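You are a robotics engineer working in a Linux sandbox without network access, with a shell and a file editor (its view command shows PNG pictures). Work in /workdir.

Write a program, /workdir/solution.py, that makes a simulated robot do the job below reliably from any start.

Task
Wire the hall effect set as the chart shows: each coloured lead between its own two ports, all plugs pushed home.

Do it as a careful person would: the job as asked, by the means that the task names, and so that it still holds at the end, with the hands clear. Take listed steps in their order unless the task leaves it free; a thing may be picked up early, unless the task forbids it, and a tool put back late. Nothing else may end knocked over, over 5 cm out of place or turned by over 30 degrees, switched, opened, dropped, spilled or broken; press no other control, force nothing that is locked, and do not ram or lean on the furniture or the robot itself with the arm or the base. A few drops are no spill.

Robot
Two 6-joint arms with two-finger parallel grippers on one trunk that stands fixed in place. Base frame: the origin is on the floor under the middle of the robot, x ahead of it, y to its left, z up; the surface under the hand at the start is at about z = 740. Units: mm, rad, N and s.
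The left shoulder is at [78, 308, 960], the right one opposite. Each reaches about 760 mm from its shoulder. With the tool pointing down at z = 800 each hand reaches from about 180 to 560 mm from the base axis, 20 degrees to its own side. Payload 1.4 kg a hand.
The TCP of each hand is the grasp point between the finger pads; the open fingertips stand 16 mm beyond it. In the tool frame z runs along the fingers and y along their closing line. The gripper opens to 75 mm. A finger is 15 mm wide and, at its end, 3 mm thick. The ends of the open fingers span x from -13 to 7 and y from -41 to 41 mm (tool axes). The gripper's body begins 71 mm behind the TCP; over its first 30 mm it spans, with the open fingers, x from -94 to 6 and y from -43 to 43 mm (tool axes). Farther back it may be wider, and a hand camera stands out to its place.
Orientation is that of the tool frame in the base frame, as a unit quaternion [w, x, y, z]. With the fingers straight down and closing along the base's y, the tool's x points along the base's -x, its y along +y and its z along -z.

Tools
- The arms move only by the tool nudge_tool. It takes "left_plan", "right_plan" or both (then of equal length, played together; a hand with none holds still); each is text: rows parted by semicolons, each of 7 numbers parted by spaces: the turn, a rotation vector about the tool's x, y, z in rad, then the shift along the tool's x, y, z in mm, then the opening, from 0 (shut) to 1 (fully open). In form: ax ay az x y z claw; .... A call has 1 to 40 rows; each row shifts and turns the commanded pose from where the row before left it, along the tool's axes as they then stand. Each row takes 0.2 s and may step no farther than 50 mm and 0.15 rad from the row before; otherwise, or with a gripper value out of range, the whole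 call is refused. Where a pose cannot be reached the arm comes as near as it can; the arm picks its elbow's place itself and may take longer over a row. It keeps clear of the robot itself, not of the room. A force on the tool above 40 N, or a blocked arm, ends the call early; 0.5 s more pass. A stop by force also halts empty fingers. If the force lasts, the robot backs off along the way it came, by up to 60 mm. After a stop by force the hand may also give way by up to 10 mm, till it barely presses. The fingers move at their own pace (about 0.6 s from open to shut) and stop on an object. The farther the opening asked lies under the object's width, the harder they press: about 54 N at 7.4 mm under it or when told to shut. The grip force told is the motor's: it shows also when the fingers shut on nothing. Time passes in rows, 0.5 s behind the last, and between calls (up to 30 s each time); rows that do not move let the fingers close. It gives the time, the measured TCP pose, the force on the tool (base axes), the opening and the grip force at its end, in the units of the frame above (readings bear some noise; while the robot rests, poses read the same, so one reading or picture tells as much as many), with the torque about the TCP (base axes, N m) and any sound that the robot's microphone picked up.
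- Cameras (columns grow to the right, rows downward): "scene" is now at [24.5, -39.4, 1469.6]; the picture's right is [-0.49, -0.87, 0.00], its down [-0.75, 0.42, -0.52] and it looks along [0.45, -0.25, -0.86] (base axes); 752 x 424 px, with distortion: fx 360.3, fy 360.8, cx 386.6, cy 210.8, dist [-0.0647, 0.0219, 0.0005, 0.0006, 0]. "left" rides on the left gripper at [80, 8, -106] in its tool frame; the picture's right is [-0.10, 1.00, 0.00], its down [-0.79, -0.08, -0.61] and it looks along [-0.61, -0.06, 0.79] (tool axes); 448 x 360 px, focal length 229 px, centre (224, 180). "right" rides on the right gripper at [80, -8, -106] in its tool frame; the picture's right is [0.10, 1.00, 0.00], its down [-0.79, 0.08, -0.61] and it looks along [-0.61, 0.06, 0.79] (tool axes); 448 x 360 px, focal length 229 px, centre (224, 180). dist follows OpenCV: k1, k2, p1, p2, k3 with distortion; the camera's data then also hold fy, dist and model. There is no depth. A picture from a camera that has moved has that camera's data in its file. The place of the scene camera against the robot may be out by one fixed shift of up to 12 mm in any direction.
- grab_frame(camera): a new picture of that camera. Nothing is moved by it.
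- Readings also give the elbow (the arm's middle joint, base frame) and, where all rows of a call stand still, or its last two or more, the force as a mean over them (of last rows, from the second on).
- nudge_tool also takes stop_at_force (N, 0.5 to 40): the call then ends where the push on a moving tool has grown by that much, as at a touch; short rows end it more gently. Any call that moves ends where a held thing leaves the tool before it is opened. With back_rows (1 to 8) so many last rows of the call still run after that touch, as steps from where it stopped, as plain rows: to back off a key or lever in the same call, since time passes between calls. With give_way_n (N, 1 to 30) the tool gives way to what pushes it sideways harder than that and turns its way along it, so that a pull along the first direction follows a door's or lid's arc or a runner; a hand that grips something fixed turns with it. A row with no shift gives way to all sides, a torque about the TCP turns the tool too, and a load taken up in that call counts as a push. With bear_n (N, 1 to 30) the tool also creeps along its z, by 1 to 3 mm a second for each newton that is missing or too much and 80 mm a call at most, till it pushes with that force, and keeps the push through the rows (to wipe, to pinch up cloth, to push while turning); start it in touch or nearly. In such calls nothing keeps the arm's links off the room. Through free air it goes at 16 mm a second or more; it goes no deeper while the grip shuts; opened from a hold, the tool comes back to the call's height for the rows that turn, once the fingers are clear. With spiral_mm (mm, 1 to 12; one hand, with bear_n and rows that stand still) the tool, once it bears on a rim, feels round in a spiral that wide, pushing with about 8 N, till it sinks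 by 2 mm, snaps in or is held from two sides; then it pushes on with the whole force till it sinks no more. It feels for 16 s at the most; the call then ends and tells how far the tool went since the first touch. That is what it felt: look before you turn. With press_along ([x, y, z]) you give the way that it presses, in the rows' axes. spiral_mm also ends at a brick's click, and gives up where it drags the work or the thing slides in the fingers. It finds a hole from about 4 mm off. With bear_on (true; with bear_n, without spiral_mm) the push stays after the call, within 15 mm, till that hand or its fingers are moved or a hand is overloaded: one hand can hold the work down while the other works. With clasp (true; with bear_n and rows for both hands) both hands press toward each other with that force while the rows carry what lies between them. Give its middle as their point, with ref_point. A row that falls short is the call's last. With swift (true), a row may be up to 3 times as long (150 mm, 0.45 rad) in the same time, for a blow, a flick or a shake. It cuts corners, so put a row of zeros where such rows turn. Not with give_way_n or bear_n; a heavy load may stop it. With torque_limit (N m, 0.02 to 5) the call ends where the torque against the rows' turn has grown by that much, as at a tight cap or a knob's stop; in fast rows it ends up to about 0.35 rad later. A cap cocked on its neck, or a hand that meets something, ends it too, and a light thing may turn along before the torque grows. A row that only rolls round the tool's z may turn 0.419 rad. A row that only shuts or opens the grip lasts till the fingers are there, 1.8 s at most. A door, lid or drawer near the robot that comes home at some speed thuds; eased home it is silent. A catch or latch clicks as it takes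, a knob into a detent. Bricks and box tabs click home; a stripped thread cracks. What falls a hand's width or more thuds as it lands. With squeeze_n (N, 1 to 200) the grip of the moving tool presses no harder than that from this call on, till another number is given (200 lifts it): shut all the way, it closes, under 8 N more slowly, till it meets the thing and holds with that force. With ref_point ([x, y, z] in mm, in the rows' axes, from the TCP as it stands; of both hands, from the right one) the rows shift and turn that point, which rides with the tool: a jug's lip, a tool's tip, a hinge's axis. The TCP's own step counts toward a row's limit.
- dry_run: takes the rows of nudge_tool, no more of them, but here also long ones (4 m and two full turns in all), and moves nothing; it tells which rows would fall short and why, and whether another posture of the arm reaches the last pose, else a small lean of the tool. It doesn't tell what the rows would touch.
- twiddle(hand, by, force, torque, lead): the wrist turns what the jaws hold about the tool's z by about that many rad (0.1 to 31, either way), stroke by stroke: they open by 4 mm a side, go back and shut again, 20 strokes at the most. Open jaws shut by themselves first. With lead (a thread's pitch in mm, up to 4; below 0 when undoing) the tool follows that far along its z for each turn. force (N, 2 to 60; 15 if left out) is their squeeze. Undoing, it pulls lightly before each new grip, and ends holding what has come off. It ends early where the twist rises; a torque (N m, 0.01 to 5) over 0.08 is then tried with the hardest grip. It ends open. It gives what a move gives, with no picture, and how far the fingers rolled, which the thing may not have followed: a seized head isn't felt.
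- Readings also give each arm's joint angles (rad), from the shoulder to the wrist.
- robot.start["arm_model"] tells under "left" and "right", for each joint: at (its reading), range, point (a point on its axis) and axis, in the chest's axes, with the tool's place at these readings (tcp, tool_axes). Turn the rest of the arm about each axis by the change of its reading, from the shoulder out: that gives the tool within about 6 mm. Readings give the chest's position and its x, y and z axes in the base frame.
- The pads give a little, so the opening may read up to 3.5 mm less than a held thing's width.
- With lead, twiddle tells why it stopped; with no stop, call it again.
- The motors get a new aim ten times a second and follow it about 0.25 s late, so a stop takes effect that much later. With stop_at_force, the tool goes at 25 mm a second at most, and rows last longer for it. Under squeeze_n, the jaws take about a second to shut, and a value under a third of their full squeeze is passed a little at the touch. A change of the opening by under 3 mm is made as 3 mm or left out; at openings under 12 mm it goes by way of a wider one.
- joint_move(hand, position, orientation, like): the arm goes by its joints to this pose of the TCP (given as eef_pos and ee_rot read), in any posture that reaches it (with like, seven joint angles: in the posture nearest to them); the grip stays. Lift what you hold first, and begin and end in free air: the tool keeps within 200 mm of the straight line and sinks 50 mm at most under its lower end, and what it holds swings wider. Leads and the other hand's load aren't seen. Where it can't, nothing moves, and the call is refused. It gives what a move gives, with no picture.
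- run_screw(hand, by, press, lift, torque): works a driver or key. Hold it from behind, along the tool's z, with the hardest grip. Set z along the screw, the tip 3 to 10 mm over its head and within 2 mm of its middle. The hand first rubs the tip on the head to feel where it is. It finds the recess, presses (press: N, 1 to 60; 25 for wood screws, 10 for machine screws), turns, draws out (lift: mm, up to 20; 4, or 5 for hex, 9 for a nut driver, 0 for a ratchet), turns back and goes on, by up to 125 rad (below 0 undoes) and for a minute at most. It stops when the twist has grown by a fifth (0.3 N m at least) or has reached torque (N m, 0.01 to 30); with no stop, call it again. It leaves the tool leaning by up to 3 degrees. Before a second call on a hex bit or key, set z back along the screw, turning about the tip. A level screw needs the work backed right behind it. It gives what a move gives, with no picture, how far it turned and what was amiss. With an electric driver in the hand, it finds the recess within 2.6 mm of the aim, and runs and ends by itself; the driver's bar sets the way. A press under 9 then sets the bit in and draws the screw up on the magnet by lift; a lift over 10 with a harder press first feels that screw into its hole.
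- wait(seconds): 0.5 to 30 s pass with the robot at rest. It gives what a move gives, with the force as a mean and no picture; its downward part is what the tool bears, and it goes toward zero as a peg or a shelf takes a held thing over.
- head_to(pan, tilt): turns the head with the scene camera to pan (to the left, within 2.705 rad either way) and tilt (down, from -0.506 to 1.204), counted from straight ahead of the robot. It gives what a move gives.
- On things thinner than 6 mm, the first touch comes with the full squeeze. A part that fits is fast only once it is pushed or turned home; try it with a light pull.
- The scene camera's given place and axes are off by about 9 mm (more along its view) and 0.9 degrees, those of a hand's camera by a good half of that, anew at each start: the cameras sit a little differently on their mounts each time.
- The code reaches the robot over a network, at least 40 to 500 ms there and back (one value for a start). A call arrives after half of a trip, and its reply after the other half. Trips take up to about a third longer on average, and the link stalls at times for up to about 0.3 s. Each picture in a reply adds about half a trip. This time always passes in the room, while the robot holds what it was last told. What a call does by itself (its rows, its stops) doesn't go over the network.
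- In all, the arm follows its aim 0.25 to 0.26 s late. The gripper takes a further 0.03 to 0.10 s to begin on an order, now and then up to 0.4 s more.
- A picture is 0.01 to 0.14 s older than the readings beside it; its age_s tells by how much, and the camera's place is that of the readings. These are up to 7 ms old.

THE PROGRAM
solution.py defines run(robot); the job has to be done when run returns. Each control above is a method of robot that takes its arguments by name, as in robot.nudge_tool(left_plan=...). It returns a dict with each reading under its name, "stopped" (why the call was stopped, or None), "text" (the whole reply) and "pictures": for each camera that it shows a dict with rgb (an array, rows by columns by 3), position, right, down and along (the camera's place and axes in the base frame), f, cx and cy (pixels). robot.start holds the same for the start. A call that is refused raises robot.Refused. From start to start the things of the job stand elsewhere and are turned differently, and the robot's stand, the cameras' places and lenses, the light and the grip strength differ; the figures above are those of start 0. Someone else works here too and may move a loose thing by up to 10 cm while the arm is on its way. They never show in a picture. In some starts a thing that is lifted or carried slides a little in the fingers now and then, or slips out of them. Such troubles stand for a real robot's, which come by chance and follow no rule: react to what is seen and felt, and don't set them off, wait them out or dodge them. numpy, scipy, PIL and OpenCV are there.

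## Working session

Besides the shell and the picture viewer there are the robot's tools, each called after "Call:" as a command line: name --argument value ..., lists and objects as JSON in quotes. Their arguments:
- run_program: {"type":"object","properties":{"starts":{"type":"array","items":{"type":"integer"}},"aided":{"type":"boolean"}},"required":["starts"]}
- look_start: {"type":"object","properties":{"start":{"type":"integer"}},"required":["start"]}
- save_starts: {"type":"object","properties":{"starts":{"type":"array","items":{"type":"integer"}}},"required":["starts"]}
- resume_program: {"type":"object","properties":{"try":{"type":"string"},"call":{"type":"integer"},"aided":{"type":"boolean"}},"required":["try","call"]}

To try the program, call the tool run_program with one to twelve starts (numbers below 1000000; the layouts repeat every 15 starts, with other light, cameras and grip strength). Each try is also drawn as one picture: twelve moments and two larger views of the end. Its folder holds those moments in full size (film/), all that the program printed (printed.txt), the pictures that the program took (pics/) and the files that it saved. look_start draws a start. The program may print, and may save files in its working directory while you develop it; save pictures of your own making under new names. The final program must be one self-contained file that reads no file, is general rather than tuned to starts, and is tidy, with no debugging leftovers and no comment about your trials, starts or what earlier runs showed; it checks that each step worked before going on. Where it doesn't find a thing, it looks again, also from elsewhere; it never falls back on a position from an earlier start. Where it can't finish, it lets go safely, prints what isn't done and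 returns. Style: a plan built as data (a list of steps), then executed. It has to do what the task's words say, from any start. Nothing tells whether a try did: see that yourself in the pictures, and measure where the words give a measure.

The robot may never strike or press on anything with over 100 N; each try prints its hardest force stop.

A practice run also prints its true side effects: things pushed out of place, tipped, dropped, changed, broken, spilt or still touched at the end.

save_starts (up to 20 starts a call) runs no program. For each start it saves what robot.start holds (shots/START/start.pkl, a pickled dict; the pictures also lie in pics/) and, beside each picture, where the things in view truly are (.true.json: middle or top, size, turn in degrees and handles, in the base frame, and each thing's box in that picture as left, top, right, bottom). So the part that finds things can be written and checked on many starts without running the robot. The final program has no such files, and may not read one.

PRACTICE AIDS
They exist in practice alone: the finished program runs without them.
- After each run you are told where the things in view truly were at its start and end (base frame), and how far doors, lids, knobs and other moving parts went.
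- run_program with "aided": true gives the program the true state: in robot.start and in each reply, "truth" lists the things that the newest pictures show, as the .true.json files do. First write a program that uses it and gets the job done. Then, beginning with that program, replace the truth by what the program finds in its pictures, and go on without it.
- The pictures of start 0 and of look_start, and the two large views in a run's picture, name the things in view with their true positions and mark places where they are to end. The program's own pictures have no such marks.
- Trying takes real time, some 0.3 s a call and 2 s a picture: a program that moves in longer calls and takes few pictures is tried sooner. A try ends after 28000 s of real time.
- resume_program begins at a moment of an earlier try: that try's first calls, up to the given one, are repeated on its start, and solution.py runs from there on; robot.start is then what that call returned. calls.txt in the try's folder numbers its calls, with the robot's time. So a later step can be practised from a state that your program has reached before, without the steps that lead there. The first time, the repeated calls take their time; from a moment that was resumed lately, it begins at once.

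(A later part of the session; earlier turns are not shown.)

```bash
cd /workdir; cat src/a_geometry.py src/b_view.py src/c_bench.py
```

```text
import contextlib
import copy
import itertools
import math

import cv2
import numpy as np
from scipy import ndimage
from scipy.optimize import least_squares

# ---------------------------------------------------------------- geometry


def turn(vector):
    """Rotation matrix of a rotation vector."""
    return cv2.Rodrigues(np.asarray(vector, float))[0]


def turn_vector(matrix):
    """Rotation vector of a rotation matrix (turns below half a circle)."""
    skew = np.array([matrix[2, 1] - matrix[1, 2], matrix[0, 2] - matrix[2, 0], matrix[1, 0] - matrix[0, 1]]) / 2
    size = np.linalg.norm(skew)
    return skew * (math.atan2(size, (np.trace(matrix) - 1) / 2) / size if size > 1e-12 else 1.0)


def pose(position, rotation=None):
    result = np.eye(4)
    result[:3, 3] = position
    if rotation is not None:
        result[:3, :3] = rotation
    return result


def inverse(frame):
    return pose(-frame[:3, :3].T @ frame[:3, 3], frame[:3, :3].T)


def apply(frame, points):
    return np.asarray(points, float) @ frame[:3, :3].T + frame[:3, 3]


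def shifted(frame, shift):
    return pose(frame[:3, 3] + shift, frame[:3, :3])


def small_pose(six):
    return pose(six[:3], turn(six[3:]))


def difference(to, start):
    """Shift and turn, in base axes, that lead from one pose to another."""
    return np.r_[to[:3, 3] - start[:3, 3], turn_vector(to[:3, :3] @ start[:3, :3].T)]


def between(start, to, share):
    step = difference(to, start) * share
    return pose(start[:3, 3] + step[:3], turn(step[3:]) @ start[:3, :3])


def unit(vector):
    return np.asarray(vector, float) / np.linalg.norm(vector)


def heading(yaw):
    return np.array([math.cos(yaw), math.sin(yaw), 0.0])


def wrap(angle):
    return (angle + math.pi) % (2 * math.pi) - math.pi


def hand_rotation(yaw, tilt):
    """Fingers down, leaning by tilt toward the heading yaw, and closing across it."""
    return turn([0, 0, yaw]) @ turn([0, -tilt, 0]) @ np.diag([-1.0, 1.0, -1.0])


def yaw_rotations(yaws):
    cos, sin, zero = np.cos(yaws), np.sin(yaws), np.zeros_like(yaws)
    return np.stack([cos, -sin, zero, sin, cos, zero, zero, zero, zero + 1], axis=-1).reshape(-1, 3, 3)


def grid(*axes):
    return np.stack(np.meshgrid(*axes, indexing="ij"), axis=-1).reshape(-1, len(axes))


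def from_quaternion(quaternion):
    w, *vector = unit(quaternion)
    size = np.linalg.norm(vector)
    return turn(np.array(vector) / max(size, 1e-12) * 2 * math.atan2(size, w))


def to_quaternion(matrix):
    vector = cv2.Rodrigues(matrix)[0].ravel()
    angle = np.linalg.norm(vector)
    return [math.cos(angle / 2), *(float(v) for v in vector / max(angle, 1e-12) * math.sin(angle / 2))]


# ---------------------------------------------------------------- pictures


def camera_pose(picture):
    u, _, vt = np.linalg.svd(np.array([picture["right"], picture["down"], picture["along"]], float).T)
    return pose(picture["position"], u @ vt)


class View:
    """A picture with the best known pose of its camera."""

    def __init__(self, picture, frame=None):
        self.rgb = np.asarray(picture["rgb"], np.float32)
        self.grey = self.rgb.mean(axis=2)
        self.frame = camera_pose(picture) if frame is None else frame
        self.focal = np.array([picture["f"], picture.get("fy", picture["f"])], float)
        self.centre = np.array([picture["cx"], picture["cy"]], float) - 0.5
        self.dist = np.array(picture.get("dist", np.zeros(5)), float)

    def moved(self, frame):
        """The same picture with another pose of its camera."""
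        other = copy.copy(self)
        other.frame = frame
        return other

    def distort(self, flat):
        k1, k2, p1, p2, k3 = self.dist
        x, y = flat[..., 0], flat[..., 1]
        r2 = np.minimum(x * x + y * y, 2.5)
        radial = 1 + r2 * (k1 + r2 * (k2 + r2 * k3))
        return np.stack([x * radial + 2 * p1 * x * y + p2 * (r2 + 2 * x * x),
                         y * radial + 2 * p2 * x * y + p1 * (r2 + 2 * y * y)], axis=-1)

    def project(self, points):
        local = apply(inverse(self.frame), points)
        flat = local[..., :2] / np.maximum(local[..., 2:], 1e-3)
        return (self.distort(flat) if self.dist.any() else flat) * self.focal + self.centre

    def rays(self, pixels):
        wanted = (np.asarray(pixels, float) - self.centre) / self.focal
        flat = wanted.copy()
        for _ in range(8 if self.dist.any() else 0):
            flat += wanted - self.distort(flat)
        return np.concatenate([flat, np.ones_like(flat[..., :1])], axis=-1) @ self.frame[:3, :3].T

    def on_plane(self, pixels, point, normal):
        rays, eye = self.rays(pixels), self.frame[:3, 3]
        return eye + rays * (np.dot(np.asarray(point) - eye, normal) / (rays @ np.asarray(normal, float)))[..., None]

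    def sees(self, pixels, margin=0):
        height, width = self.grey.shape
        return np.all((pixels >= margin) & (pixels <= np.array([width, height]) - 1 - margin), axis=-1)


def sample(image, pixels, outside=0.0):
    """Interpolated values of an image at an array of pixels."""
    flat = np.clip(pixels, -1e4, 1e4).astype(np.float32).reshape(-1, 2)
    block = np.resize(flat, (-(-len(flat) // 256), 256, 2))
    values = cv2.remap(image, block, None, cv2.INTER_LINEAR, borderMode=cv2.BORDER_CONSTANT, borderValue=[float(outside)] * 4)
    return values.reshape((-1,) + image.shape[2:])[:len(flat)].reshape(pixels.shape[:-1] + image.shape[2:])


def plane_grid(origin, across, down, columns, rows):
    """Points origin + column * across + row * down, as an array of rows by columns."""
    return origin + np.asarray(columns)[None, :, None] * across + np.asarray(rows)[:, None, None] * down


def peaks(score, least, apart):
    """Rows and columns of the local maxima above least, the best first."""
    found = np.argwhere((score == ndimage.maximum_filter(score, size=apart)) & (score > least))
    return found[np.argsort(-score[tuple(found.T)])]


def peak_offset(score, row, column):
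    """Where between the cells a maximum lies, as (rows, columns)."""
    offsets = []
    for line, at in ((score[:, column], row), (score[row], column)):
        bend = 2 * line[at] - line[at - 1] - line[at + 1] if 0 < at < len(line) - 1 else 0
        offsets.append((line[at + 1] - line[at - 1]) / (2 * bend) if bend > 1e-9 else 0.0)
    return np.array(offsets)


def correlate(image, pattern, mask, grain=1.0):
    """Normalised correlation with a pattern under a mask, at each place of the image."""
    mask = (mask / mask.sum()).astype(np.float32)
    pattern = pattern - (pattern * mask).sum()
    pattern = (pattern * mask / math.sqrt((pattern ** 2 * mask).sum())).astype(np.float32)
    image = image - image.mean()
    spread = cv2.filter2D(image * image, -1, mask) - cv2.filter2D(image, -1, mask) ** 2
    return cv2.filter2D(image, -1, pattern) / np.sqrt(np.maximum(spread, 0) + grain ** 2)


# ---------------------------------------------------------------- the set in pictures

# The bench frame has its origin on the table under the middle of the three boxes' fronts; x points into the boxes.
TABLE_HEIGHT, BOX_HEIGHT, BOX_DEPTH, ROW_END, PORT_HEIGHT = 740.0, 70.0, 100.0, 325.0, 35.0
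MAT_END, MAT_FRONT = 425.0, -335.0
PORT_NAMES = ["GUARD", "OUT+", "OUT-", "SHIELD", "1", "2", "3", "4", "PROBE", "HI", "LO", "FIELD"]
PORTS = np.array([[0, y, PORT_HEIGHT] for y in (290, 245, 200, 112.5, 67.5, 22.5, -22.5, -67.5, -112.5, -200, -245, -290)])
ON_STAGE = np.abs(PORTS[:, 1]) < 150          # light rings on the dark stage; the others are dark on cream
AHEAD, LEFT, UP = np.eye(3)


def level_pose(x, y, z, yaw):
    return pose([x, y, z], turn([0, 0, yaw]))


def box_probes():
    """Points on and around the three boxes, and how light each should look."""
    stage, sides = np.arange(-140, 141, 20.0), np.r_[np.arange(170, 321, 15.0), np.arange(-320, -169, 15.0)]
    patches = [(grid([5, 50, 95], stage[np.abs(stage) > 45], [BOX_HEIGHT]), -0.8),
               (grid([0], stage, [6, 20]), -1.0),
               (grid([5, 13, 55], sides, [BOX_HEIGHT]), 1.2),
               (grid([25, 45, 75, 95], [-320, -170, 170, 320], [BOX_HEIGHT]), 1.2),
               (grid([0], sides, [8, 20, 64]), 0.2),
               (grid([-7], stage, [0]), -0.1),
               (grid([106], sides, [BOX_HEIGHT]), 0.0),
               (grid([5, 25, 45, 75, 95], [-330, 330], [BOX_HEIGHT]), 0.0),
               (grid([25, 45, 75], [-160, -150, 150, 160], [BOX_HEIGHT]), -0.3)]
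    return np.vstack([points for points, _ in patches]), np.concatenate([[light] * len(points) for points, light in patches])


def find_bench(view, near=None):
    """The bench frame in the frame of a scene picture, and how well the boxes fit there (1 at best)."""
    probes, lights = box_probes()
    lights = unit(lights - lights.mean())
    steps = np.linspace(-1, 1, 5)
    tries = grid(np.arange(400, 701, 20.0), np.arange(-260, 261, 20.0), np.arange(-0.3, 0.31, 0.075))
    if near is not None:
        tries = np.r_[near[:2, 3], math.atan2(near[1, 0], near[0, 0])] + grid(steps * 20, steps * 20, steps * 0.03)
    for blur, span in ((5, 14.0), (3, 6.0), (1.7, 2.5), (1.3, 1.0), (1.3, 0.0)):
        points = probes @ yaw_rotations(tries[:, 2]).transpose(0, 2, 1) + np.c_[tries[:, :2], [TABLE_HEIGHT] * len(tries)][:, None]
        values = sample(cv2.GaussianBlur(view.grey, (0, 0), blur), view.project(points), view.grey.mean())
        scores = values @ lights / (values.std(axis=1) * math.sqrt(len(lights)) + 30)
        x, y, yaw = tries[scores.argmax()]
        tries = grid(x + steps * span, y + steps * span, yaw + steps * span / 250)
    return level_pose(x, y, TABLE_HEIGHT, yaw), scores.max()


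def socket_pattern(on_stage, scale):
    """How a socket looks at so many cells a millimetre, and the cells that count."""
    steps = np.arange(-int(10.5 * scale), int(10.5 * scale) + 1) / scale
    radius = np.hypot(*np.meshgrid(steps, steps))
    ring, hole = (1 / (1 + np.exp((radius - size) / 0.45)) for size in (7.0, 2.5))
    return ring - hole if on_stage else -ring, radius < 10


def socket_candidates(view):
    """Pixels that look like sockets, each with whether it is of the stage's kind."""
    face = plane_grid(UP * PORT_HEIGHT, -LEFT, -UP, np.arange(-400, 400.0), np.arange(-75, 75.0))
    pixels = view.project(face)
    image = sample(view.grey, pixels)
    found = []
    for on_stage in (False, True):
        score = correlate(image, *socket_pattern(on_stage, 1), grain=4.0)
        found += [(pixels[row, column], on_stage) for row, column in peaks(score, 0.7, 9)[:14]]
    return found


def locate_socket(view, pixel, on_stage, hidden):
    """The exact pixel of a socket near a pixel, or None where it is not seen whole."""
    steps = np.arange(-42, 43) / 3
    middle = view.on_plane(pixel, np.zeros(3), AHEAD)
    pixels = view.project(plane_grid(middle, -LEFT, -UP, steps, steps))
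    rim = pixels[18:67:4, 18:67:4]
    if not view.sees(rim).all() or sample(hidden, rim, 1.0).mean() > 0.04:
        return None
    score = correlate(sample(view.grey, pixels), *socket_pattern(on_stage, 3), grain=4.0)[33:52, 33:52]
    row, column = np.unravel_index(score.argmax(), score.shape)
    down, right = (np.array([row, column]) + peak_offset(score, row, column) - 9) / 3
    return view.project(middle - UP * down - LEFT * right) if score.max() > 0.82 else None


def find_sockets(view, hidden, ports, doubt):
    """Pixels of those of the ports that a hand's picture shows, if its camera is turned by up to doubt rad."""
    found = socket_candidates(view)
    if not found or not ports:
        return {}
    eye, ports = view.frame[:3, 3], np.array(ports)
    seen = view.rays(np.array([pixel for pixel, _ in found]))
    seen /= np.linalg.norm(seen, axis=1, keepdims=True)
    distance = np.linalg.norm(PORTS[ports] - eye, axis=1)
    wanted = (PORTS[ports] - eye) / distance[:, None]
    alike = np.array([[on_stage == ON_STAGE[port] for port in ports] for _, on_stage in found])
    pairs = np.argwhere(alike & (np.linalg.norm(seen[:, None] - wanted, axis=2) < doubt))
    best, matches, twist = 0.0, [], np.eye(3)
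    for (a, i), (b, j) in itertools.combinations_with_replacement(pairs.tolist(), 2):
        if (a == b) != (i == j):
            continue
        u, _, vt = np.linalg.svd(wanted[[i, j]].T @ seen[[a, b]] + 1e-3 * np.eye(3))
        rotation = u @ np.diag([1, 1, np.linalg.det(u @ vt)]) @ vt
        misses = np.where(alike, np.linalg.norm((seen @ rotation.T)[:, None] - wanted, axis=2) * distance, 99)
        near = np.flatnonzero(misses.min(axis=0) < 4 + 30 * doubt)
        score = np.sum(1 - misses.min(axis=0)[near] / 25) - 0.8 * (np.linalg.norm(turn_vector(rotation)) / doubt) ** 2
        if score > best:
            best, matches, twist = score, [(ports[k], found[misses[:, k].argmin()][0]) for k in near], rotation
    turned = view.moved(pose(eye, twist @ view.frame[:3, :3]))
    exact = {int(port): locate_socket(turned, pixel, ON_STAGE[port], hidden) for port, pixel in matches}
    return {port: pixel for port, pixel in exact.items() if pixel is not None}


# A finger as convex parts; each point is tool x, distance out from the pad, tool z.
FINGER_TIP = np.array([6.0, 1.2, 16.0])
FINGER_END = np.array([[6, 0, 16], [6, 2.4, 16], [-5, 0, 16], [-5, 2.4, 16], [-29, 0, -12], [-29, 6, -12], [6, 0, -12], [6, 7, -12.0]])
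FINGER_ROOT = np.array([[-29, 0, -12], [-29, 6, -12], [6, 0, -12], [6, 7, -12], [7, 24, -53], [6, 25, -64], [6, 0, -64], [-66, 0, -64.0]])
PALM = grid([-94.0, 6], [-43.0, 43], [-101.0, -62])


def on_finger(points, opening, way):
    """Points of the finger model in the tool frame; way is 1 or -1, the finger's side."""
    return (points + LEFT * opening / 2) * [1, way, 1]


def outline_mask(view, parts, scale=1, corner=(0, 0), size=None):
    """Where convex parts cover the picture, or a window of it drawn scale times as fine."""
    mask = np.zeros(size or view.grey.shape, np.uint8)
    for points in parts:
        pixels = np.clip((view.project(points) - corner + 0.5) * scale - 0.5, -5e3, 5e3)
        cv2.fillConvexPoly(mask, cv2.convexHull(np.round(pixels * 16).astype(np.int32)), 1, shift=4)
    return mask.astype(np.float32)


def hand_mask(view, opening):
    """Where the gripper hides the picture; the view's frame is the camera's pose on the tool."""
    fingers = [on_finger(part, opening, way) for part in (FINGER_END, FINGER_ROOT) for way in (-1, 1)]
    return outline_mask(view, fingers + [PALM])


def find_fingertips(view, opening, reach):
    """Pixels of the fingertips that stand out clearly; the view's frame is the camera's pose on the tool."""
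    tips = {}
    for way in (-1, 1):
        expected = view.project(on_finger(FINGER_TIP, opening, way))
        column, row = np.round(expected).astype(int)
        shape = outline_mask(view, [on_finger(FINGER_END, opening, way)], 4, (column - 9, row - 5), (80, 76))
        shape = cv2.GaussianBlur(cv2.resize(shape, (19, 20), interpolation=cv2.INTER_AREA), (0, 0), 0.6)
        window = np.log(view.grey[row - 5 - reach:row + 15 + reach, column - 9 - reach:column + 10 + reach] + 25)
        score = cv2.matchTemplate(window, -shape, cv2.TM_CCOEFF_NORMED)
        down, right = np.unravel_index(score.argmax(), score.shape)
        if score.max() > 0.9 and 0 < min(down, right) and max(down, right) < 2 * reach:
            tips[way] = expected + (np.array([down, right]) + peak_offset(score, down, right) - reach)[::-1]
    return tips
```

```bash
cd /workdir; sed -n 245,310p src/g_job.py; cat src/d_plugs.py
```

```text
        self.grip, self.held, self.inspected = grip, None, set()
        arm, expected, daring = grip.arm, grip.piece, SAFE_RISK + 4 * self.failures(grip.piece)
        self.mishaps.append(expected)
        arm.opening = 25.0
        arm.move(grip.tool(120), grip.tool(50))
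        view, hidden = arm.look(self.open_ports())
        shares = table_shares(view, 61, hidden)
        seen = expected.seen_in(view, shares[expected.colour])
        if seen is None:
            self.mishaps.append(expected)
            raise Trouble(f"the {expected} is not there")
        grip.piece = seen
        grip.risk = grip.avoid(view, shares, 2.0)
        if grip.risk > daring:
            raise Trouble(f"the {grip.piece} lies too close to another cord")
        if not grip.is_possible(self.filled):
            raise Trouble(f"the {grip.piece} cannot be taken as it lies")
        arm.opening = grip.opening
        arm.move(shifted(grip.tool(32), -heading(grip.piece.yaw + math.pi * grip.backward) * 3), grip.tool(15), speed=120)
        self.touch_table(grip)
        touch, self.held = (arm.q, arm.taken_up), grip.held(arm.tool)
        arm.grip(0)
        width = arm.width
        if not expected.widths[0] < width < expected.widths[1]:
            arm.grip(grip.opening)
            raise Trouble(f"the fingers closed to {width} mm on the {grip.piece}")
        arm.learn_table(*touch)
        arm.move(shifted(arm.tool, UP * 22), speed=100, rest=0)
        self.mishaps.pop()

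    def touch_table(self, grip):
        self.arm.move(grip.tool(2), speed=50, rest=0)
        with contextlib.suppress(Trouble):
            self.arm.press([grip.tool()], -UP, 2.5, FINGER_TIP * [1, 0, 1])

    def is_holding(self):
        return self.held is not None and self.arm.opening == 0 and self.arm.width > self.grip.piece.widths[0] / 2

    def bring(self, *waypoints, speed, rest=1):
        """Moves what the hand holds, and checks that it is still there and that no cord holds the hand back."""
        self.arm.move(*waypoints, speed=speed, rest=rest)
        if not self.is_holding():
            raise Trouble(f"the {self.grip.piece.name} has left the fingers")
        short = np.linalg.norm(difference(self.arm.tool, waypoints[-1])[:3])
        if short > 14:
            raise Trouble(f"the hand is held back by {short:.0f} mm")

    def rising(self):
        """The waypoint, if one is needed, that takes the hand up over the other leads.

        A plug also goes backward and dips its pin, so that a cord which lies on the pin slides off.
        """
        tool, options = self.arm.tool, ((25, 0.45), (25, 0), (0, 0))
        for back, dip in options[2 if self.grip.piece.lead else self.grip.backward:] if tool[2, 3] < CARRY_HEIGHT else []:
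            up = tool @ self.held @ pose(-AHEAD * back, turn(LEFT * dip)) @ inverse(self.held)
            up[2, 3] = CARRY_HEIGHT
            if hand_is_clear(up, 11, []) and self.arm.can_move(up):
                return [up]
        return []

    def lift_out(self, path):
        """Lifts the held lead until it hangs free, then lays it down along a path."""
        self.bring(*self.rising(), *raising_path(self.arm, self.arm.tool), path[0], speed=170, rest=4)
        self.arm.move(*path[1:], speed=150, rest=0)
        self.freed.add(self.grip.piece.colour)



# ---------------------------------------------------------------- leads and plugs in pictures

# A plug's frame has its origin in the middle of the sleeve and its x axis toward the pin.
SLEEVE_RADIUS, SLEEVE_END, PIN_TIP, BOOT_END = 5.5, 15.0, 31.0, -25.0
CORD_RADIUS, CORD_LENGTH, CORD_STEP = 2.0, 350.0, 5.0
HUES = {"red": (2, 0.95), "yellow": (50, 1.0), "green": (132, 0.48), "blue": (-138, 0.78)}   # degrees, strength
COLOURS = [*HUES, "white", "black"]


def plain_ground(rgb, mask, window):
    """The colour of the plain surface that fills most of the mask, with its shading but without thin things on it."""
    overall = np.median(rgb[mask] if mask.any() else rgb.reshape(-1, 3), axis=0)
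    local = cv2.medianBlur(np.where(mask[..., None], rgb, overall).astype(np.uint8), window).astype(np.float32)
    return np.maximum(cv2.blur(local, (window // 3, window // 3)), 0.3 * overall + 1).astype(np.float32)


def chroma(rgb, hue):
    """How far the colours go toward a hue (in degrees), and how far aside from it."""
    a, b = rgb[..., 0] - (rgb[..., 1] + rgb[..., 2]) / 2, (rgb[..., 1] - rgb[..., 2]) * 0.866
    cos, sin = math.cos(math.radians(hue)), math.sin(math.radians(hue))
    return a * cos + b * sin, np.abs(b * cos - a * sin)


def colour_shares(rgb, ground):
    """For each lead colour, how much of each pixel has it (0 to 1), against a grey ground."""
    ratio = rgb / ground
    light = ratio.mean(axis=-1)
    shares = {}
    for colour, (hue, strength) in HUES.items():
        toward, aside = chroma(ratio, hue)
        shares[colour] = (toward - 1.7 * np.maximum(aside - 0.04, 0) - 0.08) / (0.7 * strength)
    tint = np.hypot(*chroma(ratio, 0))
    brightest = np.clip(255 / ground.mean(axis=-1) - 1, 0.18, 0.6)
    shares["white"] = (ratio.min(axis=-1) - 1.05) / (0.65 * brightest) - np.maximum(tint - 0.25 * light, 0) * 4
    shares["black"] = (0.72 - light) / 0.32 - np.maximum(tint - 0.1, 0) * 6
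    return {colour: np.clip(share, 0, 1).astype(np.float32) for colour, share in shares.items()}


def table_mask(view, hidden=0.0):
    """Where a picture shows the table in front of the boxes and beside them."""
    boxes = outline_mask(view, [grid([-1, BOX_DEPTH], [-ROW_END, ROW_END], [0, BOX_HEIGHT])])
    rows, columns = np.indices(view.grey.shape)
    rays = view.rays(np.stack([columns, rows], axis=-1))
    reach = view.frame[0, 3] + rays[..., 0] * view.frame[2, 3] / np.maximum(-rays[..., 2], 1e-3)
    return (rays[..., 2] < -0.1) & (reach < BOX_DEPTH) & (boxes + hidden == 0)


def table_shares(view, window, hidden=0.0):
    """The colour shares of what lies on the table; not a number elsewhere."""
    on_table = table_mask(view, hidden)
    shares = colour_shares(view.rgb, plain_ground(view.rgb, on_table, window))
    return {colour: np.where(on_table, share, np.nan) for colour, share in shares.items()}


def read_chart(view):
    """The two ports of each colour, from the row of twelve dots on the chart behind the boxes; None if it is unclear."""
    slots = np.array([0, 1, 2, 4, 5, 6, 7, 8, 9, 11, 12, 13.0])
    sheet = sample(view.rgb, view.project(plane_grid(np.array([220.0, 330, 380]), -LEFT, -UP, np.arange(0, 660, 2.0), np.arange(0, 310, 2.0))))
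    middle = sheet[30:130, 90:240].reshape(-1, 3)
    paper = np.median(middle[middle.sum(axis=1) >= np.median(middle.sum(axis=1))], axis=0)
    shares = colour_shares(sheet, np.broadcast_to(paper + 1, sheet.shape))
    inked = [colour for colour in COLOURS if colour != "white"]
    dots = np.stack([cv2.GaussianBlur(shares[colour], (0, 0), 2.0) for colour in inked], axis=-1)
    spots = np.vstack([peaks(dots[..., k], 0.3, 7)[:10, ::-1] for k in range(len(inked))]).astype(float)
    lines = [a + (slots - first)[:, None] * (b - a) / apart
             for a, b in itertools.permutations(spots, 2) for apart in range(4, 14)
             if 12 < (b[0] - a[0]) / apart < 20 and abs(b[1] - a[1]) < 0.12 * (b[0] - a[0])
             for first in slots if first + apart in slots]
    if not lines:
        return None
    values = np.stack([sample(dots[..., k].copy(), np.array(lines)) for k in range(len(inked))], axis=-1)
    best = values[np.sort(values, axis=1)[:, -2:].sum(axis=(1, 2)).argmax()]
    names = [inked[ink.argmax()] if ink.max() > 0.3 else "white" for ink in best]
    chart = {colour: [port for port, name in enumerate(names) if name == colour] for colour in COLOURS}
    return chart if all(len(ports) == 2 for ports in chart.values()) else None


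def plug_probes(eyes, slack):
    """Points inside and outside a plug's outline, in its frame, for cameras at eyes (in that frame).

    Gives the points (cameras by points by 3) and, for each, its part of the outline and its sign.
    """
    distance = np.linalg.norm(eyes, axis=1, keepdims=True)
    across = np.linalg.norm(eyes[:, 1:], axis=1, keepdims=True)
    toward = eyes * [0, 1, 1] / across
    side = np.cross([1.0, 0, 0], toward)
    stretch = slack * distance / across
    behind = np.where(eyes[:, :1] < 0, 1.0, -1.0)
    points, parts, signs = [], [], []

    def add(part, sign, along, aside, raised=0.0):
        points.append(np.array([1.0, 0, 0]) * along + side * aside + toward * raised)
        parts.append(part)
        signs.append(sign)

    for way in (-1, 1):
        for along in (-12, -6, 0, 6, 12):
            add("side", 1, along, way * (SLEEVE_RADIUS - slack))
            add("side", -1, along, way * (SLEEVE_RADIUS + slack))
            add("core", 1, along, way * 1.5)
        for aside in (2.6, 3.6):
            rim = behind * math.sqrt(SLEEVE_RADIUS ** 2 - aside ** 2)
            add("front", 1, SLEEVE_END - stretch, way * aside, rim)
            add("front", -1, SLEEVE_END + stretch, way * aside, rim)
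        for along in (20, 26):
            add("ahead", -1, along + stretch, way * 3.2, behind * 4)
        for along, radius in ((-19, 3.9), (-23, 3.1)):
            add("boot", 1, along, way * max(radius - slack, 0))
            add("boot", -1, along, way * (radius + slack), -behind * 2)
    for along in (36, 42):
        add("ahead", -1, along + stretch, 0)
    for along in (-27, -31):
        add("cord", 1, along, 0)
    return np.stack(points, axis=1), np.array(parts), np.array(signs)


PART_WEIGHTS = {"side": 0.3, "core": 0.22, "front": 0.2, "boot": 0.16, "cord": 0.12, "ahead": 0.25}


def plug_scores(view, share, origins, rotations, slack):
    """How well plugs at these poses fit a colour's share of the picture; 1 is a perfect fit."""
    eyes = np.einsum("nij,ni->nj", rotations, view.frame[:3, 3] - origins)
    probes, parts, signs = plug_probes(eyes, slack)
    values = sample(share, view.project(origins[:, None] + probes @ rotations.transpose(0, 2, 1)), np.nan)
    values = np.where(np.isnan(values), 0.3, values)
    weights = np.array([sign * PART_WEIGHTS[part] / np.sum((parts == part) & (signs == sign))
                        for part, sign in zip(parts, signs)])
    return values @ weights


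def trace_cord(view, share, start, yaw, length):
    """Points, CORD_STEP apart, along the cord that leaves a point of the table in a direction, as far as it is seen."""
    paths, yaws, scores, seen = np.array([[[*start[:2], CORD_RADIUS]]]), np.array([yaw]), np.zeros(1), np.ones((1, 1))
    for _ in range(int(length / CORD_STEP)):
        parents, bends = grid(np.arange(len(paths)), np.linspace(-0.6, 0.6, 9)).T
        parents = parents.astype(int)
        yaws = yaws[parents] + bends
        ends = paths[parents, -1] + yaw_rotations(yaws)[:, :, 0] * CORD_STEP
        values = np.minimum(np.nan_to_num(sample(share, view.project(ends), np.nan), nan=0.25), 0.8)
        values *= (ends[:, 0] < -12) | (np.abs(ends[:, 1]) > ROW_END + 12)
        again = np.linalg.norm(paths[parents, :-4] - ends[:, None], axis=2) < 5
        scores = scores[parents] + values * ~again.any(axis=1) - 1.5 * bends ** 2
        order = np.argsort(-scores)
        cells = np.round(np.c_[ends[order, :2] / 2, yaws[order] / 0.25])
        kept = order[np.sort(np.unique(cells, axis=0, return_index=True)[1])[:80]]
        paths = np.concatenate([paths[parents[kept]], ends[kept, None]], axis=1)
        yaws, scores, seen = yaws[kept], scores[kept], np.c_[seen[parents[kept]], values[kept]]
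    return paths[0, :np.cumsum(seen[0] - 0.35).argmax() + 1]


class Plug:
    """A plug as seen lying on the table."""

    name, radius, lead = "plug", SLEEVE_RADIUS, 0.0
    widths = (8.0, 11.6)          # what the opening reads with it held

    def __init__(self, colour, position, yaw, score=1.0):
        self.colour, self.position, self.yaw, self.score = colour, np.asarray(position, float), wrap(yaw), score
        self.frame = level_pose(*position, yaw)

    def __repr__(self):
        return f"{self.colour} {self.name} at {self.position[0]:.0f}, {self.position[1]:.0f}, turned {math.degrees(self.yaw):.0f}"

    def at(self, position):
        """The same piece at another place of the table."""
        moved = copy.copy(self)
        Plug.__init__(moved, self.colour, [*position[:2], self.radius], self.yaw, self.score)
        return moved

    def plug(self):
        """The plug that lies at this piece."""
        return self

    def cord(self, view, share, length):
        return trace_cord(view, share, apply(self.frame, AHEAD * BOOT_END), self.yaw + math.pi, length)

    def seen_in(self, view, share):
        """The same plug as a closer picture shows it; None if it is not there."""
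        x, y, _ = self.position
        near = [plug for plug in find_plugs(view, share, self.colour, table_area(x - 45, x + 45, y - 45, y + 45), 4, self.yaw)
                if plug.score > 0.55 and abs(wrap(plug.yaw - self.yaw)) < 0.6]
        return min(near, key=lambda plug: np.linalg.norm(plug.position - self.position), default=None)

    def laid(self, place):
        """Where it lies when the plug lies at a place."""
        return place


class Cord(Plug):
    """A straight bit of cord on the table, headed toward its loose plug, whose middle is lead mm further along."""

    name, radius, widths = "cord", CORD_RADIUS, (0.45, 4.6)

    def __init__(self, colour, position, yaw, score, lead):
        super().__init__(colour, position, yaw, score)
        self.lead, self.trail = lead, 0.9 * min(lead, 130)

    def plug(self):
        return Plug(self.colour, self.position + heading(self.yaw) * self.trail, self.yaw)

    def seen_in(self, view, share):
        asides, turns = grid(np.arange(-20, 21.0), np.arange(-0.6, 0.61, 0.1)).T
        middles = apply(self.frame, LEFT * asides[:, None])
        probes = grid(np.arange(-12, 13, 4.0), [-5, -0.7, 0.7, 5], [0]) @ yaw_rotations(self.yaw + turns).transpose(0, 2, 1)
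        values = np.nan_to_num(sample(share, view.project(middles[:, None] + probes))).reshape(len(turns), -1, 4)
        scores = values.mean(axis=1) @ [-0.5, 0.5, 0.5, -0.5]
        best = (scores - np.abs(asides) / 70 - np.abs(turns) / 5).argmax()
        return Cord(self.colour, middles[best], self.yaw + turns[best], scores[best], self.lead) if scores[best] > 0.5 else None

    def laid(self, place):
        return Cord(self.colour, place.position - heading(place.yaw) * self.trail, place.yaw, 1.0, self.lead)


def fit_lying_plug(view, share, colour, position, yaws, span):
    """The best fitting plug within span mm of a position, from rough to fine."""
    pixel = np.linalg.norm(position - view.frame[:3, 3]) / view.focal[0]
    steps = np.linspace(-1, 1, 5)
    for fine in (0, 1, 2, 3):
        slack = max(0.9 * pixel, (2.6, 1.8, 1.2, 0.9)[fine])
        tries = grid(steps * span, steps * span * (0.6 if fine else 0.5), yaws)
        rotations = yaw_rotations(tries[:, 2])
        origins = position + rotations[:, :, 0] * tries[:, :1] + rotations[:, :, 1] * tries[:, 1:2]
        scores = plug_scores(view, share, origins, rotations, slack)
        best = scores.argmax()
        position, yaw = origins[best], tries[best, 2]
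        yaws, span = yaw + steps * (0.16, 0.08, 0.04, 0.0)[fine], (3.6, 1.8, 0.9, 0.0)[fine]
    score = plug_scores(view, share, position[None], yaw_rotations(np.array([yaw])), max(1.2 * pixel, 1.8))[0]
    return Plug(colour, position, yaw, float(score))


def find_plugs(view, share, colour, area, most, likely_yaw=None):
    """Plugs of one colour that lie in an area (a grid of points 1 mm apart), the best fit first; the cord tells which end is which."""
    flat = np.nan_to_num(sample(share, view.project(area)))
    disc = cv2.getStructuringElement(cv2.MORPH_ELLIPSE, (11, 11)).astype(np.float32)
    thick = cv2.filter2D(flat, -1, disc / disc.sum())
    stout = cv2.GaussianBlur(np.maximum(thick - 0.45, 0), (0, 0), 5) * (thick > 0.45)
    stout *= cv2.blur(flat, (41, 41)) < 0.7

    def merit(plug):
        expected = 0 if likely_yaw is None else math.cos(plug.yaw - likely_yaw)
        return plug.score + 0.025 * len(plug.cord(view, share, 50)) + 0.08 * expected

    plugs = []
    for row, column in peaks(stout, 0.02, 13)[:most]:
        plug = fit_lying_plug(view, share, colour, area[row, column], np.radians(np.arange(0, 360, 12.0)), 7.0)
        if plug.score > 0.3:
            plugs += [plug, fit_lying_plug(view, share, colour, plug.position, plug.yaw + math.pi + np.linspace(-0.2, 0.2, 3), 10.0)]
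    kept = []
    for plug in sorted(plugs, key=merit, reverse=True):
        if all(abs(along) > 30 or abs(aside) > 8 for along, aside, _ in (apply(inverse(k.frame), plug.position) for k in kept)):
            kept.append(plug)
    return kept


def table_area(x_from, x_to, y_from, y_to):
    """Points 1 mm apart at the height of a lying plug's axis."""
    return plane_grid(UP * SLEEVE_RADIUS, LEFT, AHEAD, np.arange(y_from, y_to), np.arange(x_from, x_to))


def clutter(view, shares, piece, points, slop):
    """How much of other things lies at a grid of points around a plug or cord (given in its frame); its shadow does not count."""
    pixels = view.project(apply(piece.frame, points))
    seen = {colour: np.nan_to_num(sample(share, pixels)) for colour, share in shares.items()}
    beyond = np.abs(points[..., 1]) - piece.radius
    seen[piece.colour] *= beyond > 2 * slop
    patches, _ = ndimage.label(seen["black"] > 0.6)
    sizes = np.bincount(patches[beyond > 3 * slop], minlength=patches.max() + 1)
    seen["black"] *= (patches > 0) & (sizes[patches] > 10)
    return np.clip(np.max(list(seen.values()), axis=0) * 2 - 0.5, 0, 1)


# The edges of a held plug: place along it, radius, degrees to both sides of its top, weight, and whether they are on its outline.
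HELD_EDGES = [(14.5, 5.4, (7, 25, 43, 60), 1.6, 1), (11, 5.4, (90,), 0.2, 1), (-15, 5.4, (10, 35, 60), 0.3, 0),
              (-15, 5.4, (90, 110, 130), 0.3, 1), (-20, 3.5, (100,), 0.12, 1), (-23, 3.1, (100,), 0.12, 1),
              (-25, 2.9, (100, 130), 0.3, 1), (-25, 2.9, (12, 40), 0.2, 0), (-30, 1.9, (90,), 0.5, 1)]


def likeness(ratio, colour):
    """How like a lead's colour each pixel is, in light or shade; ratio is the picture over the table's colour."""
    if colour not in HUES:
        return np.log(ratio.min(axis=-1) + 0.1) if colour == "white" else -np.log(ratio.max(axis=-1) + 0.1)
    toward, aside = chroma(ratio / (ratio.mean(axis=-1, keepdims=True) + 0.15), HUES[colour][0])
    return np.clip((toward - aside) / HUES[colour][1], 0, 1.5)


def fit_held_plug(view, ground, colour, held):
    """The pose in the tool frame, near held, at which a plug fits the picture of the hand that holds it, and how well."""
    along, radius, angle, weight, outline = np.array([(x, r, math.radians(way * a), w / len(angles), on) for x, r, angles, w, on in HELD_EDGES
                                                      for a in angles for way in (-1, 1)]).T
    inner, outer = (np.c_[along, (radius + d) * np.sin(angle), (radius + d) * np.cos(angle)] for d in (-0.72, 0.72))
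    beyond = np.vstack([grid([SLEEVE_END], [-3, 0, 3], [8, 10.5])[:6 * (colour != "black")], grid([-28], [-4, 4], [0]), grid([-32], [-4, 4], [0])])
    like, light = likeness(view.rgb / ground, colour), np.log(view.grey + 15)
    share = colour_shares(view.rgb, np.broadcast_to(ground, view.rgb.shape))[colour]
    sight = unit(-apply(inverse(held), view.frame[:3, 3]) * [1, 0, 1])
    ways = np.array([np.cross(sight, LEFT), sight, LEFT])
    tries = grid(np.arange(-9, 9.1, 0.75), [0], [-0.5, 0.5], np.arange(-0.45, 0.37, 0.03), [0])
    for span in (1, 1, 0.5, 0.25, 0):
        rotations = np.array([turn([0, -pitch, yaw]) for pitch, yaw in tries[:, 3:]])
        inside, outside, clear = (view.project(apply(held, (tries[:, :3] @ ways)[:, None] + points @ rotations.transpose(0, 2, 1)))
                                  for points in (inner, outer, beyond))
        edges = np.abs(sample(light, inside) - sample(light, outside))
        steps = np.where((outline == 0) | ((along > 14) & (colour not in HUES)), edges, sample(like, inside) - sample(like, outside))
        fits = (0.55 * steps / (np.abs(steps) + 0.4) + 0.45 * edges / (edges + 0.4)) @ weight / weight.sum() - 0.04 * sample(share, clear).sum(axis=1)
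        best = (fits - 0.02 * np.log1p((tries / [1.5, 3, 0.8, 0.04, 0.04]) ** 2).sum(axis=1)).argmax()
        found = held @ pose(tries[best, :3] @ ways, rotations[best])
        tries = tries[best] + grid(*[[-span, 0, span]] * 5) * [0.6, 3, 0.6, 0.03, 0.06]
    return found, fits[best]


# The edges of a plug seen from its side: points along and aside of its middle, how far they rise toward the camera, the way out, weight.
SIDE_EDGES = [(grid([-12, -9, -6, -3], [5.5], [0]), LEFT, 0.5), (grid([0, 3, 6, 9], [5.5], [0]), LEFT, 0.5),
              (grid([-15], [4.4, 4.9], [0]), -AHEAD, 1.0), (grid([-15], [0.8, 2.4], [5.2]), -AHEAD, 0.5),
              (grid([15], [3, 4.3], [4]), AHEAD, 0.5), (grid([-25], [2.5], [0]), -AHEAD, 0.3),
              (np.array([[-18, 3.75, 0], [-20, 3.5, 0], [-22, 3.25, 0]]), LEFT, 0.3)]


def standing_out(view, port):
    """How far the plug in a port stands out from home, in a picture from over the row; None if it is not seen clearly."""
    side = unit(np.cross(view.frame[:3, 3] - PORTS[port], AHEAD))
    outs, fits = np.arange(-6, 15, 0.2), 0.0
    middles = plane_grid(PORTS[port] - AHEAD * SLEEVE_END, -AHEAD, side, outs, np.arange(-9, 9, 0.3))[:, :, None]
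    for (points, outward, weight), way in itertools.product(SIDE_EDGES, (-1, 1)):
        axes = np.array([AHEAD, side * way, np.cross(AHEAD, side)])
        inside, outside = (sample(view.rgb, view.project(middles + (points + outward * d) @ axes)) for d in (-0.7, 0.7))
        step = np.linalg.norm(((inside - outside) / (inside + outside + 40).mean(axis=-1, keepdims=True)).mean(axis=2), axis=-1)
        fits = fits + weight * step / (step + 0.25) / (2 * sum(weight for *_, weight in SIDE_EDGES))
    row, column = np.unravel_index(fits.argmax(), fits.shape)
    clear = fits.max() > max(0.33, 0.045 + fits[:, np.abs(outs - outs[column]) > 2.6].max())
    return outs[column] + 0.2 * peak_offset(fits, row, column)[1] if clear else None


class Survey:
    """What a scene picture shows of the leads."""

    def __init__(self, view):
        self.view, self.shares = view, table_shares(view, 15)
        pixels = view.project(table_area(-340, 0, -420, 420)[::4, ::4])
        self.maps = {colour: np.nan_to_num(sample(cv2.dilate(np.nan_to_num(share), np.ones((2, 2))), pixels)) > 0.45
                     for colour, share in self.shares.items()}

    def plugs(self, colour):
        """The loose plugs of a colour, the surest first; beyond the mat only bright ones whose cord is seen."""
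        side, front = (MAT_END + 80, MAT_FRONT - 20) if colour in HUES else (MAT_END - 12, MAT_FRONT + 12)
        found = find_plugs(self.view, self.shares[colour], colour, table_area(front, 60, -side, side), 10)
        return [plug for plug in found if plug.score > 0.5
                and (max(plug.position[0] + 20, apply(plug.frame, AHEAD * PIN_TIP)[0] - 3) < 0 or abs(plug.position[1]) > ROW_END)
                and (abs(plug.position[1]) < MAT_END - 10 or len(plug.cord(self.view, self.shares[colour], 100)) > 18)]

    def cords(self, colour, plugs, anchors):
        """Straight bits of a lead's cord, traced from its loose plugs and, less surely, from the port that holds it."""
        share = self.shares[colour]
        traces = [(plug.cord(self.view, share, 200), -BOOT_END, 0.7) for plug in plugs]
        for anchor in anchors:
            start = self.view.on_plane(self.view.project(anchor), np.zeros(3), UP)
            points = trace_cord(self.view, share, start, math.pi, CORD_LENGTH)
            traces.append((points[:15:-1], CORD_LENGTH - BOOT_END - len(points) * CORD_STEP, 0.3))
        found = []
        for points, lead, trust in traces:
            for k in range(3, len(points) - 3, 2):
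                before, after = (math.atan2(*(points[n] - points[n + 3])[1::-1]) for n in (k - 3, k))
                bend = wrap(after - before)
                if abs(bend) < 0.6 and 55 <= lead + k * CORD_STEP <= 240:
                    found.append(Cord(colour, points[k], before + bend / 2, trust - abs(bend) / 2, lead + k * CORD_STEP))
        return found

    def touches(self, colour, others):
        near = ndimage.binary_dilation(self.maps[colour], iterations=2)
        return any((near & self.maps[other])[4:-8].sum() > 1 for other in others)

    def in_front_of(self, port):
        """How much each colour stands out right in front of a port; black and white do not show against the boxes, and get a guess."""
        steps = np.arange(-12, 13.0)
        rgb = sample(self.view.rgb, self.view.project(PORTS[port] + grid([-3], steps, steps)))
        shares = colour_shares(rgb, np.median(self.view.rgb[table_mask(self.view)], axis=0) + 0 * rgb)
        return {colour: share.max() - np.median(share) if colour in HUES else 0.3 for colour, share in shares.items()}

    def crowding(self, colour, points):
        """How thickly the other leads lie about these points of the table."""
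        others = np.any([cells for name, cells in self.maps.items() if name != colour], axis=0).astype(np.float32)
        return sample(cv2.GaussianBlur(others, (0, 0), 3.2), (points[..., 1::-1] + [420, 340]) / 4, 1.0)
```

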